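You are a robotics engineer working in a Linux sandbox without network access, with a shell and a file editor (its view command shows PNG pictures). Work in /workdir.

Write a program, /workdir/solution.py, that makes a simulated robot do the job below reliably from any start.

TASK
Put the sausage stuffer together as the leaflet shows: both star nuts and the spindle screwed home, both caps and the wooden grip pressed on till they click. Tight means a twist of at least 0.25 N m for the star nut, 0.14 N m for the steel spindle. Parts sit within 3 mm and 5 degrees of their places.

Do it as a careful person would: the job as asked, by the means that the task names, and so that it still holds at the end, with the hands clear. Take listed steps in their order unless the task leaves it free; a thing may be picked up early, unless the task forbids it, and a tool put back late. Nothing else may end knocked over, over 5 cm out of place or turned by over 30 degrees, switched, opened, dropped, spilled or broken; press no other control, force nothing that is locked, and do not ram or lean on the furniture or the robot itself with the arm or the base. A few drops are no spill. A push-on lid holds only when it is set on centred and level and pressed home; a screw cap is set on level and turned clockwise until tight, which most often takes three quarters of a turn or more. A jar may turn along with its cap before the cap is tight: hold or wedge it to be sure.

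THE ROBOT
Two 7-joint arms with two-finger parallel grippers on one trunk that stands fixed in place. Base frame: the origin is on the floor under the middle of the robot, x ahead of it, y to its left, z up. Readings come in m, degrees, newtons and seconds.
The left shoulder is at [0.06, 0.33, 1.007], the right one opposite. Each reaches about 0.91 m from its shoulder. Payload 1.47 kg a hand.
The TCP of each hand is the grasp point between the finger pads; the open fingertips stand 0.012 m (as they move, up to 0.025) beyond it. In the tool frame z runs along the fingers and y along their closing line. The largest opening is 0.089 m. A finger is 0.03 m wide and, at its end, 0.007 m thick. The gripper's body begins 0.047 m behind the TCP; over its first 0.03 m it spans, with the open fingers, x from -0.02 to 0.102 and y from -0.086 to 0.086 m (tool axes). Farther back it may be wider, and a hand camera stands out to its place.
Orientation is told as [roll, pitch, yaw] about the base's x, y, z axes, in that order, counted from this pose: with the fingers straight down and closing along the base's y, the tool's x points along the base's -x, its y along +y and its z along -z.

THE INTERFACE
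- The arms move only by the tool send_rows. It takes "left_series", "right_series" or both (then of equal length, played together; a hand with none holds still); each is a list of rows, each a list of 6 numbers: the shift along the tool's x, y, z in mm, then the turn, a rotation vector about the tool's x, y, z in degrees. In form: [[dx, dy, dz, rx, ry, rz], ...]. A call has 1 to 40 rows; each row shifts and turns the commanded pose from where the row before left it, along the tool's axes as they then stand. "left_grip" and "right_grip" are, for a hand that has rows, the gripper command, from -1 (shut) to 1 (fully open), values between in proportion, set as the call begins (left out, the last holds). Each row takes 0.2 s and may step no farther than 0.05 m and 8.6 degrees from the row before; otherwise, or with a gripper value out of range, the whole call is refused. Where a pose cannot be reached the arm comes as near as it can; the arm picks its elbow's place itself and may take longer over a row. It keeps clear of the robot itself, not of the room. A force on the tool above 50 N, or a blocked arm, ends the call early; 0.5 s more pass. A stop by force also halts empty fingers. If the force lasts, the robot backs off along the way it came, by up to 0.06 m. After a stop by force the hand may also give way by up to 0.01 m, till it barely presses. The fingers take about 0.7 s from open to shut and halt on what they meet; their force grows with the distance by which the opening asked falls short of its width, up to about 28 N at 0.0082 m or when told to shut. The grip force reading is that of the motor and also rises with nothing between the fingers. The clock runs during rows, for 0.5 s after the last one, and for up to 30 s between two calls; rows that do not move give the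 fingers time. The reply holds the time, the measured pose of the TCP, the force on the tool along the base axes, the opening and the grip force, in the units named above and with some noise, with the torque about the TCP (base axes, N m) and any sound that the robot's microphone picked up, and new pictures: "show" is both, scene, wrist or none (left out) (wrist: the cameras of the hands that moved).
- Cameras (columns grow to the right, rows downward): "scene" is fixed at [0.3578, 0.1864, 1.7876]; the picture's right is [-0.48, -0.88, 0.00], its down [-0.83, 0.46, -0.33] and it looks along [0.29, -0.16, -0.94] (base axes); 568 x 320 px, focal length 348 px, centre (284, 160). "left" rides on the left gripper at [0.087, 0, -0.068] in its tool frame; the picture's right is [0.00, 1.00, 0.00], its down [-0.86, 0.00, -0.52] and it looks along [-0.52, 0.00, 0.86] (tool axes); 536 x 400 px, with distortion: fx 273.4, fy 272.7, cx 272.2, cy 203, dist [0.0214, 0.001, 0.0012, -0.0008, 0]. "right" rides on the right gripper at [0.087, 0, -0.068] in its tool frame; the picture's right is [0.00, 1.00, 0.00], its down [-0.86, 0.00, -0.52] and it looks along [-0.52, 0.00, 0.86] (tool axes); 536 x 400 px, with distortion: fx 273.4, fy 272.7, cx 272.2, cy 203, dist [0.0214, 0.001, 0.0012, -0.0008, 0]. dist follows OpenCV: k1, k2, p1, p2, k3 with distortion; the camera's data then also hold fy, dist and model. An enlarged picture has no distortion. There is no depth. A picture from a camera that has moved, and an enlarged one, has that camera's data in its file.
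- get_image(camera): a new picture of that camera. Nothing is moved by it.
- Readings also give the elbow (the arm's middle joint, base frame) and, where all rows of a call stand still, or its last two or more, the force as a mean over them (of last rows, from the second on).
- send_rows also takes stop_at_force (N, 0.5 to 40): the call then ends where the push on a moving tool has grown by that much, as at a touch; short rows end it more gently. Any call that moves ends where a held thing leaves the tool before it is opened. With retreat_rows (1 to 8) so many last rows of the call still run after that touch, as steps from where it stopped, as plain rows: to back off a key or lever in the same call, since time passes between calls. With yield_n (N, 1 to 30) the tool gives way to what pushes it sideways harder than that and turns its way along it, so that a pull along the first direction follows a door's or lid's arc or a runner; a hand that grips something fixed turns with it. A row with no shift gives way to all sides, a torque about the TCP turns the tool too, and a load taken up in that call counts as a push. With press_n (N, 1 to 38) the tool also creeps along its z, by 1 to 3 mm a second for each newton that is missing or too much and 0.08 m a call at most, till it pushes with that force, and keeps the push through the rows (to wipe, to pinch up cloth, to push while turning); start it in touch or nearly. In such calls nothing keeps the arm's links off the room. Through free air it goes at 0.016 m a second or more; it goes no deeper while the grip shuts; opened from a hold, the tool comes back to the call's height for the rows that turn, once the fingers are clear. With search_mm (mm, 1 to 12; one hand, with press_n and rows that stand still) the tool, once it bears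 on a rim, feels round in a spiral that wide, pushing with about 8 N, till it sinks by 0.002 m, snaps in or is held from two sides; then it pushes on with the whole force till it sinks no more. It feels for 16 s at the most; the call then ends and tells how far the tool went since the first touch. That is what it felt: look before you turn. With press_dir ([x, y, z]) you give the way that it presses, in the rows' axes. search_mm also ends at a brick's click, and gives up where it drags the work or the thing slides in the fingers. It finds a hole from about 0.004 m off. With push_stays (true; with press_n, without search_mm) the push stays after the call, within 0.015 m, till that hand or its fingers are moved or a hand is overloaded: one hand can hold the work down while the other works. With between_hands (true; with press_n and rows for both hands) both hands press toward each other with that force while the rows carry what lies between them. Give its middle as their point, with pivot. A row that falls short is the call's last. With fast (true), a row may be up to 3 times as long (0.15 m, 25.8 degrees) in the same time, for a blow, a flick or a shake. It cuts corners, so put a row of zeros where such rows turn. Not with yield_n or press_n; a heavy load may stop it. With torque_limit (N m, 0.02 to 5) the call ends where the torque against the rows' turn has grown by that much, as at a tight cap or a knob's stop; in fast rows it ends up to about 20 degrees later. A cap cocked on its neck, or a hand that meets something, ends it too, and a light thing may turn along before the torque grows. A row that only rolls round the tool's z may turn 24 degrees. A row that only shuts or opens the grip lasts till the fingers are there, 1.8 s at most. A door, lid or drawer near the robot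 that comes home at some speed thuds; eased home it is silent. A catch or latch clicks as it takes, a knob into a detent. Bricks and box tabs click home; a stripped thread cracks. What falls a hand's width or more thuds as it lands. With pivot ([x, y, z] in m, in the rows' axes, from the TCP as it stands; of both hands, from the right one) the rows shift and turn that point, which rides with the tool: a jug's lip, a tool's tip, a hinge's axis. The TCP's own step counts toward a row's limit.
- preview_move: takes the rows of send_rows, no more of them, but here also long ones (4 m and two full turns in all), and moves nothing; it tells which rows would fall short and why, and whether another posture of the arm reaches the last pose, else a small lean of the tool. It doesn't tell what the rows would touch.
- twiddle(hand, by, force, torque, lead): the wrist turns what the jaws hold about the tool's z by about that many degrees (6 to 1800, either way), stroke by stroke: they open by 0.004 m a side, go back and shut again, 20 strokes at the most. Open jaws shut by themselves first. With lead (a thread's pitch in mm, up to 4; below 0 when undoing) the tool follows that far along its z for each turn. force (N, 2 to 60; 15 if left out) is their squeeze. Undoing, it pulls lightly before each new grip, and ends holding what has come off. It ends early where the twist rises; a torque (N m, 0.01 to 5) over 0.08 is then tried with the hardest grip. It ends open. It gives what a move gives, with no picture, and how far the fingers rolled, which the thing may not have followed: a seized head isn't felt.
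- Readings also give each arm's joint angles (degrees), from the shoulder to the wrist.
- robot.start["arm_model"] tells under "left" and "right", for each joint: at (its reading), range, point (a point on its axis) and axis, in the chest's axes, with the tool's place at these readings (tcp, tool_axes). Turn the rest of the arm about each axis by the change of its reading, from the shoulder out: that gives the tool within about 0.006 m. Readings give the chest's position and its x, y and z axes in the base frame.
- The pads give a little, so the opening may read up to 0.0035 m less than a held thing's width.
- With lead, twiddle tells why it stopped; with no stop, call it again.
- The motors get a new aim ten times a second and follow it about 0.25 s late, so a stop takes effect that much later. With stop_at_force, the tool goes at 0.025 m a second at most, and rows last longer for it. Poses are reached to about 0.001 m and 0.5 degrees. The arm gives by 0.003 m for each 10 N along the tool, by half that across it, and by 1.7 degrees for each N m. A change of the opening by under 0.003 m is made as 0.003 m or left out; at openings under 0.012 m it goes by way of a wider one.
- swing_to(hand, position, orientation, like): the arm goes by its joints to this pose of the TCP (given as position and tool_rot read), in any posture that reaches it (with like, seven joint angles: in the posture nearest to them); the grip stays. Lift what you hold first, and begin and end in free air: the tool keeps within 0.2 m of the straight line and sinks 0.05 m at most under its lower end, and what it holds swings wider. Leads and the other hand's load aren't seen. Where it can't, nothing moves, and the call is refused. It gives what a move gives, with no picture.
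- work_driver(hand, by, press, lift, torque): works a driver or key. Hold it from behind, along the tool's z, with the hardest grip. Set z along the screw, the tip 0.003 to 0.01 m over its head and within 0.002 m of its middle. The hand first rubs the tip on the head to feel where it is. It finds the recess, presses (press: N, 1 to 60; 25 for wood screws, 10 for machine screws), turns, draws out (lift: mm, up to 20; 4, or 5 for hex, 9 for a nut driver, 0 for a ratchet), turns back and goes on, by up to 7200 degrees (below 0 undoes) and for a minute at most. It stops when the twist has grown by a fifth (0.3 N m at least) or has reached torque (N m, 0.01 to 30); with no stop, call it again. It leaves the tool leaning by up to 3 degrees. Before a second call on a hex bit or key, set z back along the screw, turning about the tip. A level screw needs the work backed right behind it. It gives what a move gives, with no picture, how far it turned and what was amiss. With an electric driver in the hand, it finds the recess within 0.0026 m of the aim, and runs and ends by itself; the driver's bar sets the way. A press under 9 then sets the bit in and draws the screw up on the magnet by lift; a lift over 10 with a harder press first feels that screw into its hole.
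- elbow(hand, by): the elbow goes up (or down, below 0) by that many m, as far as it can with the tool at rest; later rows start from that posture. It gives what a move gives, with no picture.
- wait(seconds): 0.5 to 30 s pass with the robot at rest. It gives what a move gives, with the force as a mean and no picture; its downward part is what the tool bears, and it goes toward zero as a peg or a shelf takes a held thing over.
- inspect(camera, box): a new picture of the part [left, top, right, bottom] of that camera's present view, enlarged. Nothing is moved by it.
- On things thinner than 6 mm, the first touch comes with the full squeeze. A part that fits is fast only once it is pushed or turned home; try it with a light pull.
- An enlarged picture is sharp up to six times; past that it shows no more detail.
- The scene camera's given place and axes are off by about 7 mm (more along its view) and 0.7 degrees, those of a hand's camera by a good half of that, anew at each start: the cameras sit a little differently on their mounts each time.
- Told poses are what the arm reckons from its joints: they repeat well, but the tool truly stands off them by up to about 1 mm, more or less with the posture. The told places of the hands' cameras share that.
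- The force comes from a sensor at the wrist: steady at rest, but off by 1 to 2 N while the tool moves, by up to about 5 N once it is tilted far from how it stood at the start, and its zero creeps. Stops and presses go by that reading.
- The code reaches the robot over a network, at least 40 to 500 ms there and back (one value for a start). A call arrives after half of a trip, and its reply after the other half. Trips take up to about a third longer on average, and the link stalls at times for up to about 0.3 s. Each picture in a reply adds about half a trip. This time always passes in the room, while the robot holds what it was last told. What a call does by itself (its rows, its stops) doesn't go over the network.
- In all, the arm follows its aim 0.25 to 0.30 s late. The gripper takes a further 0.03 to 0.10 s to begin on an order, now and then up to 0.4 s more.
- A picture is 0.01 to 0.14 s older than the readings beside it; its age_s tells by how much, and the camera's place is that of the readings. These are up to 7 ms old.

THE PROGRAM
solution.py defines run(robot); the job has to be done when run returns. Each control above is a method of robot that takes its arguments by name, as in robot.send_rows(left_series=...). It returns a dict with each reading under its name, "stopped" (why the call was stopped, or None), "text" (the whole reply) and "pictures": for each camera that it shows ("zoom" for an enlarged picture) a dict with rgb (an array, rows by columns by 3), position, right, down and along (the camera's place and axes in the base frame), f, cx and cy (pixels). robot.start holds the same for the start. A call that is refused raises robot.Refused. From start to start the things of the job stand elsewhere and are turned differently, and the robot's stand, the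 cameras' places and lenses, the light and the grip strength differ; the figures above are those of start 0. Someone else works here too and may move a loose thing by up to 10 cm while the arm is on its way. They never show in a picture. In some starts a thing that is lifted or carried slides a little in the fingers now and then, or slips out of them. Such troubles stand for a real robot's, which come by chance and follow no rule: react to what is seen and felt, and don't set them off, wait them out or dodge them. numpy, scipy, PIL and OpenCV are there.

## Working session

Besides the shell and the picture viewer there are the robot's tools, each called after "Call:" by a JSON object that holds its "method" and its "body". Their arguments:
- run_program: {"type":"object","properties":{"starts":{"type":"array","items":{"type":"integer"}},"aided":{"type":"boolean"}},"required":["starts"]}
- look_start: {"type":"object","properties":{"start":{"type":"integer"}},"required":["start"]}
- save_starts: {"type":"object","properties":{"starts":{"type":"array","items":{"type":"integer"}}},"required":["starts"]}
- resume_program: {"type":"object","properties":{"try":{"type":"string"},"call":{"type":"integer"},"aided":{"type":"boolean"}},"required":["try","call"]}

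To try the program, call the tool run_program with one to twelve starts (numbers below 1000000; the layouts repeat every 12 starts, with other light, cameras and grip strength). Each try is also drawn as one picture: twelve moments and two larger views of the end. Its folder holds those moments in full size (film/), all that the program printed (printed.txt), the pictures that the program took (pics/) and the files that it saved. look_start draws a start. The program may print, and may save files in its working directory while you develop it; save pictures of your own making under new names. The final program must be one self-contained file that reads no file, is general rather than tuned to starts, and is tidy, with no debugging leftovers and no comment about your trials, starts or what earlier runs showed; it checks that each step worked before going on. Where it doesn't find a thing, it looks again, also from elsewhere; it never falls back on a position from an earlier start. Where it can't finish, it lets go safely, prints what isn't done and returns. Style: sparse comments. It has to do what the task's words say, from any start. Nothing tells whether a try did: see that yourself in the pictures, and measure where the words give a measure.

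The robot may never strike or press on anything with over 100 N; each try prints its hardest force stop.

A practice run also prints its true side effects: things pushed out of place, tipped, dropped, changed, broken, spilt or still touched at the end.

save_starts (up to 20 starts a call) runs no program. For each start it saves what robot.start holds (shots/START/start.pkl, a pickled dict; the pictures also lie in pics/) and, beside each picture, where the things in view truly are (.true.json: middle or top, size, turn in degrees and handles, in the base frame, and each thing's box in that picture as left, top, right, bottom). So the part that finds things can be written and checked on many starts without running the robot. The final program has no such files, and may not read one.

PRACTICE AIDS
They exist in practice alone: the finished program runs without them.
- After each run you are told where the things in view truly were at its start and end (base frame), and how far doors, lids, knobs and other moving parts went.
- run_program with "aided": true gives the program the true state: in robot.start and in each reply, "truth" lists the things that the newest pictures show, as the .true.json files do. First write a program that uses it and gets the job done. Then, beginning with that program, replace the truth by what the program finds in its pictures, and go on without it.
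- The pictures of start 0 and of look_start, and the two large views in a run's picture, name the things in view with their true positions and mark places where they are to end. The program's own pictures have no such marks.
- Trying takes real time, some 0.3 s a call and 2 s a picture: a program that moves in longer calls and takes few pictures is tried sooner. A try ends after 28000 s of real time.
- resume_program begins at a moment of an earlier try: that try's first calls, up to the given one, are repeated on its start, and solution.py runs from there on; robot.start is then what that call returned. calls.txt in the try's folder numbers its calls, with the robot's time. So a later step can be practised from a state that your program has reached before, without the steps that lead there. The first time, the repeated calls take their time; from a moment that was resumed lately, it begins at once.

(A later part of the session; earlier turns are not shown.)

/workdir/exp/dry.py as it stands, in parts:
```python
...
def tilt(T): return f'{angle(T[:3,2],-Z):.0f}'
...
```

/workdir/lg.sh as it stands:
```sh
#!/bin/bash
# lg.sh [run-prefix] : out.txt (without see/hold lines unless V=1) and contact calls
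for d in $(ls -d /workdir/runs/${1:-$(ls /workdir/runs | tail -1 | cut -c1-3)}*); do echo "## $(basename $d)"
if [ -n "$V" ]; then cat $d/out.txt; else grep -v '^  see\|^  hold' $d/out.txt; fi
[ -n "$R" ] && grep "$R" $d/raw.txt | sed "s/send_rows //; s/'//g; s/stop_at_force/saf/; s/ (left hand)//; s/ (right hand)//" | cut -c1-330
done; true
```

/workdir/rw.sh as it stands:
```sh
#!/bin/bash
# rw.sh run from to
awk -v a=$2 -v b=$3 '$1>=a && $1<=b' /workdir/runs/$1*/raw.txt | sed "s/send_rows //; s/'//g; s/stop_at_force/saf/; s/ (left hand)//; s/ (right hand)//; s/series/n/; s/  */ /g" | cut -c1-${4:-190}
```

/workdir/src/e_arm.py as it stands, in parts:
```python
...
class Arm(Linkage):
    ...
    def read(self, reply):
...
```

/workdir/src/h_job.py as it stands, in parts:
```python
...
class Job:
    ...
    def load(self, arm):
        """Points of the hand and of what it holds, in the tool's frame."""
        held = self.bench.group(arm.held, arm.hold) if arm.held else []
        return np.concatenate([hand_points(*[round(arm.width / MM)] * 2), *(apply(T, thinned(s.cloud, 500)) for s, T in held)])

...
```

View /workdir/v/a.png

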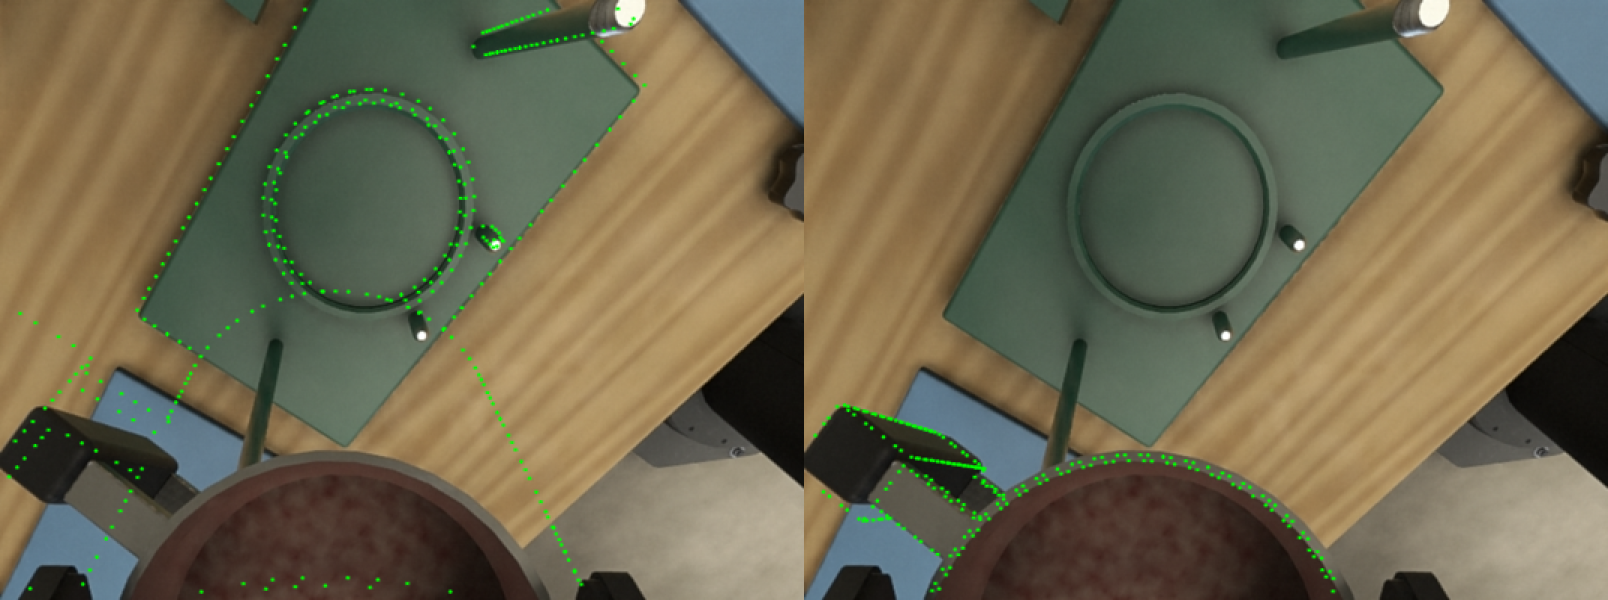

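```bash
cd /workdir && export OMP_NUM_THREADS=1 OPENBLAS_NUM_THREADS=1
cat > exp/q2.py <<'EOF'
import pickle,glob,numpy as np,re
np.set_printoptions(precision=0,suppress=True,linewidth=200)
for run in sorted(glob.glob('runs/02[78]*')):
    try: L=open(run+'/out.txt').read().split('\n')
    except: continue
    for i,l in enumerate(L):
        if l.startswith(' pick'):
            j=next((k for k in range(i+1,len(L)) if L[k].startswith(('== ck',' pick'))),len(L));blk=L[i:j]
            hs=[k for k,x in enumerate(blk) if x.startswith('  hold')]
            if len(hs)<2: continue
            sw=any('swing' in x for x in blk[hs[0]:hs[1]])
            qs=[np.degrees(pickle.load(open(glob.glob(run+'/r%03d_hold.pkl'%int(blk[k].split()[1][1:]))[0],'rb'))['before']['q']) for k in hs[:2]]
            if sw or abs(qs[0][[0,2]]).max()>120: print(run[-12:],l[6:24],'SWING' if sw else '     ',*qs)
EOF
python3 exp/q2.py; ./rw.sh 028_start154 105 130 150;  V=1 ./lg.sh 028_start154 | sed -n '/pick nozzle/,/over nozzle/p' | cut -c1-200; V=1 ./lg.sh 028_start152 | sed -n '/pick nozzle/,/over nozzle/p' | cut -c1-200
```

```text
027_start132 tube right cost 3. SWING [-43.  80.  79.  69. -33.  67.  75.] [ 55.  60. -43.  47.  21.  39. -21.]
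027_start132 spindle right cost SWING [-26.  36.  16. 101.  19.  43. -90.] [ 65.  59. -50.  59. -18.  47. -78.]
027_start132 red cap right cost SWING [ 126.  -52. -109.  119.  -58.   63.  -57.] [ 82.  71. -69.  83.  68.  74. -36.]
027_start133 vent cap right cos SWING [ 15.  37.  -3. 101.  -7.  28. -24.] [  2.  92. 103.  49. -85. 101.  98.]
027_start133 crossbar left cost       [ 114.  -69. -127.   64.  -64.   52.   35.] [ 128.  -48. -119.   77.  -60.   67.   60.]
027_start134 piston left cost 2       [ 136.  -63. -147.   55.  -22.   98.   19.] [ 156.  -64. -138.   44.  -68.   79.  -92.]
027_start134 tube right cost 3. SWING [-42.  71.  71.  82. -26.  47.  66.] [ 3. 52. 38. 57. -3. 40. 39.]
027_start134 tube left cost 2.0       [ 125.  -61. -144.   61.  -30.   38.   -6.] [ 152.  -41. -141.   66.  -51.   65.   62.]
027_start134 crossbar left cost       [ 125.  -59. -154.   66.  -26.   40.    2.] [ 148.  -48. -148.   61.  -35.   59.   31.]
027_start134 star nut left cost       [ 121.  -41. -150.   97.  -39.   46.   76.] [ 148.  -61. -125.   46.  -44.   79.  -10.]
027_start135 nozzle left cost 0       [ -84.  -26.  154.  119.   17.   39. -167.] [-106.  -38.  110.  108.   41.   64.   18.]
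027_start143 star nut left cost       [ 136.  -26. -147.  122.  -22.   38.    6.] [ 154.  -19. -120.  110.  -19.   62.   -5.]
028_start148 tube right cost 1. SWING [ 168.  -57. -123.   72.  -60.   67.   61.] [ 26.  32.  18.  70.  -6.  66. -17.]
028_start149 canister right cos SWING [-152.  -67.  144.   47.   37.   59.   -9.] [ -34.   33.   29.   96.   -4.   63. -124.]
028_start149 piston right cost        [ 136.  -53. -114.  107.  -57.   61.   55.] [ 117.  -45. -107.  100.  -46.   71.   48.]
028_start151 spindle right cost SWING [ 136.  -33. -135.  124.  -72.   21.   60.] [ 51.  53. -13.  54. -52.  54. -92.]
028_start151 red cap right cost SWING [  48.   29.  -15.  115.    8.   34. -143.] [ 14.  56.  12.  81. -46. -41.  22.]
028_start154 tube right cost 1. SWING [ 167.  -59. -120.   70.  -63.   69.   62.] [34. 43. -9. 50.  8. 73. -6.]
105 wait {seconds: 0.5} t236 [607.1 99.8 882.4] F [ 0.1 -0.1 0.3] Mz 0.0 w 20.8 g 27.9 
107 {n: 2} t239 [608.3 99.9 823.6] F [0.4 0. 0.3] Mz 0.01 w 20.8 g 28.2 
108 {n: 24, saf: 4, yield_n: 2} t241 [607.9 100.2 814.7] F [-0.5 0.3 1. ] Mz 0.0 w 20.8 g 27.8 row 7: TOUCH 
109 {n: 19, saf: 4, yield_n: 2} t242 [608.1 100.1 814.2] F [-0.3 0.1 0.2] Mz 0.0 w 20.8 g 27.5 row 3: TOUCH 
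110 wait {seconds: 0.5} t244 [608.3 100. 814.6] F [-0.1 -0.1 0. ] Mz 0.0 w 20.8 g 28.3 
112 {n: 1} t246 [609.5 99.5 818. ] F [-0.1 0. 0. ] Mz -0.01 w 20.8 g 27.3 
113 {n: 21, saf: 4, yield_n: 2} t248 [609.5 99.7 815.1] F [-0.6 0.3 0.5] Mz 0.0 w 20.8 g 27.8 row 4: TOUCH 
114 {n: 1} t249 [607.4 98.3 818.2] F [0. 0. 0.3] Mz -0.01 w 20.8 g 27.6 
115 {n: 21, saf: 4, yield_n: 2} t251 [608.1 98.1 810.4] F [ 0.6 -0.3 -0.5] Mz -0.08 w 20.8 g 27.8 row 7: TOUCH 
116 {n: 1} t252 [608.3 99.3 813.8] F [-2.6 0.2 0.5] Mz 0.05 w 20.8 g 27.7 
117 {n: 19, saf: 4, yield_n: 2} t254 [608.5 98.9 811.6] F [-0.7 -0.4 0.5] Mz 0.05 w 20.8 g 27.9 row 3: TOUCH 
118 {n: 1} t255 [609.2 100.8 814.6] F [-1.2 0.1 0.1] Mz 0.01 w 20.8 g 27.6 
119 {n: 19, saf: 4, yield_n: 2} t257 [609.1 100.8 809.6] F [ 0. -0.5 0.2] Mz 0.0 w 20.8 g 28.6 row 5: TOUCH 
120 {n: 1} t258 [607.4 97.5 812.8] F [ 1.1 -0.8 0.9] Mz -0.05 w 20.8 g 27.9 
121 {n: 18, saf: 4, yield_n: 2} t260 [607.9 96.7 810.1] F [1. 0.3 1.1] Mz -0.05 w 20.8 g 27.9 row 4: TOUCH 
122 {n: 1} t261 [608.5 100.3 812.1] F [-3.4 0. 0.7] Mz 0.06 w 20.8 g 28.1 
123 {n: 19, saf: 4, yield_n: 2} t263 [608.9 99.9 810.6] F [ 0.7 -0.1 0.3] Mz 0.01 w 20.8 g 27.1 row 4: TOUCH 
124 wait {seconds: 0.5} t264 [608.9 99.8 810.7] F [0.7 0. 0.5] Mz 0.0 w 20.8 g 28.4 
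126 {n: 1} t267 [607.6 101.7 813.9] F [ 0.2 -0.1 0.3] Mz 0.0 w 20.8 g 27.7 
127 {n: 19, saf: 4, yield_n: 2} t271 [608. 100.6 779. ] F [-0.2 -0.1 0.8] Mz 0.02 w 20.8 g 27.2 row 19: TOUCH 
128 {n: 1, grip: -0.32} t273 [608.1 100.6 779. ] F [ 0.1 -0.2 -0.1] Mz 0.01 w 30.4 g 0.1 
129 {n: 5} t275 [608. 100.9 820.7] F [0.1 0.1 0.1] Mz 0.0 w 30.4 g 0.1 
130 wait {seconds: 0.5} t276 [607.9 100.8 820.8] F [-0.1 -0.1 0.2] Mz -0.01 w 30.4 g 0.1 
 pick nozzle left cost 1.0 tilt 0 call 84
  see nozzle r9 0.68 0.68 [ 0.  -0.1 -0. ] err [ 0.1  0.  -0.5] tilt 89.9/0 yaw -107.0/-91
  hold r10 0.62 w20.8 [-0.6  0.2  0.6] [-0.2 -0.7 -0.1] err [-0.5  0.1 -0.8] tilt 89.3/0 yaw -168.5/-91
  see canister r11 0.42 0.31 [ 0.   0.3 -0. ] err [-0.7  1.  -0.3] tilt 0.0/0 yaw -87.2/-88
  hold r12 0.65 w20.8 [-0.7  0.1  0.8] [ 0.2 -0.1 -0.2] err [-0.4  0.1 -1.2] tilt 90.0/1 yaw 67.9/-88
== ck 107 insert nozzle [296s]
  hold r13 0.73 w20.8 [-0.1 -0.1  0. ] [ 0.1  0.4 -0. ] err [-1.4  0.2 -1. ] tilt 90.3/1 yaw 28.9/-87
  hold r14 0.67 w20.8 [ 0.   0.  -0.1] [-0.   0.3 -0. ] err [-0.9 -0.3 -1.7] tilt 90.3/0 yaw 27.5/-90
 lower calls 107 20 off [-0.5  1.2 -1.1]
 over nozzle r15 views 1 sup 0.49 dz -3.4 err [-0.2 -1.4  0.8] tilt 90.0/2 yaw -121.8/-88
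 pick nozzle left cost 4.3 tilt 16 call 84
  see nozzle r9 0.63 0.63 [-0.2 -0.1 -0. ] err [-0.4  0.2 -0.6] tilt 95.7/6 yaw -82.6/-173
  hold r10 0.67 w20.4 [-0.9 -0.3 10.9] [ -0.1 -13.8  -0.7] err [-0.1 -0.5 -1.8] tilt 109.1/19 yaw -83.3/-176
TROUBLE the nozzle slid in the fingers pick:1520 < fit:1718
== ck 98 trouble [277s]
  hold r11 0.65 w20.4 [ 0.  -0.1  0. ] [-0.  -0.   0.1] err [ 0.1  0.  -2.5] tilt 95.9/5 yaw -80.3/-174
 set_down 99 6 
 let_go 98 7 
mount right [-0.7 -1.4 -2.3] [10.2  0.5  0.6] 0.92
mount left [ 1.1  2.1 -3.9] [ 9.7 -2.4  2.6] 0.89
survey r12 missing [] off []
== ck 143 fit nozzle [343s]
  see nozzle r13 0.69 0.69 [-1.3 -0.4 -0. ] err [-0.3  0.8 -0.6] tilt 95.7/6 yaw -79.5/-174
 pick nozzle left cost 4.3 tilt 16 call 149
  see nozzle r14 0.62 0.62 [-0.2 -0.1 -0. ] err [ 0.   0.5 -0.6] tilt 95.7/6 yaw -79.6/-174
  hold r15 0.64 w20.4 [ 0.2  0.1 -0. ] [-0.  -1.7 -0.1] err [-0.1  0.2  0.1] tilt 97.3/6 yaw -79.6/-174
  see canister r16 0.68 0.68 [0.1 0.  0. ] err [-1.3 -0.1 -0.3] tilt 0.1/0 yaw -89.2/-89
  hold r17 0.58 w20.4 [0.4 0.1 0.7] [-0.   2.1  0. ] err [ 0.2  0.2 -1.1] tilt 88.0/1 yaw 179.1/-89
== ck 173 insert nozzle [388s]
 lower calls 173 1 off [ 0.5  0.3 -0.8]
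 over nozzle r18 views 1 sup 0.69 dz -1.1 err [-1.3  0.4  0.7] tilt 90.0/2 yaw 118.5/-89
```

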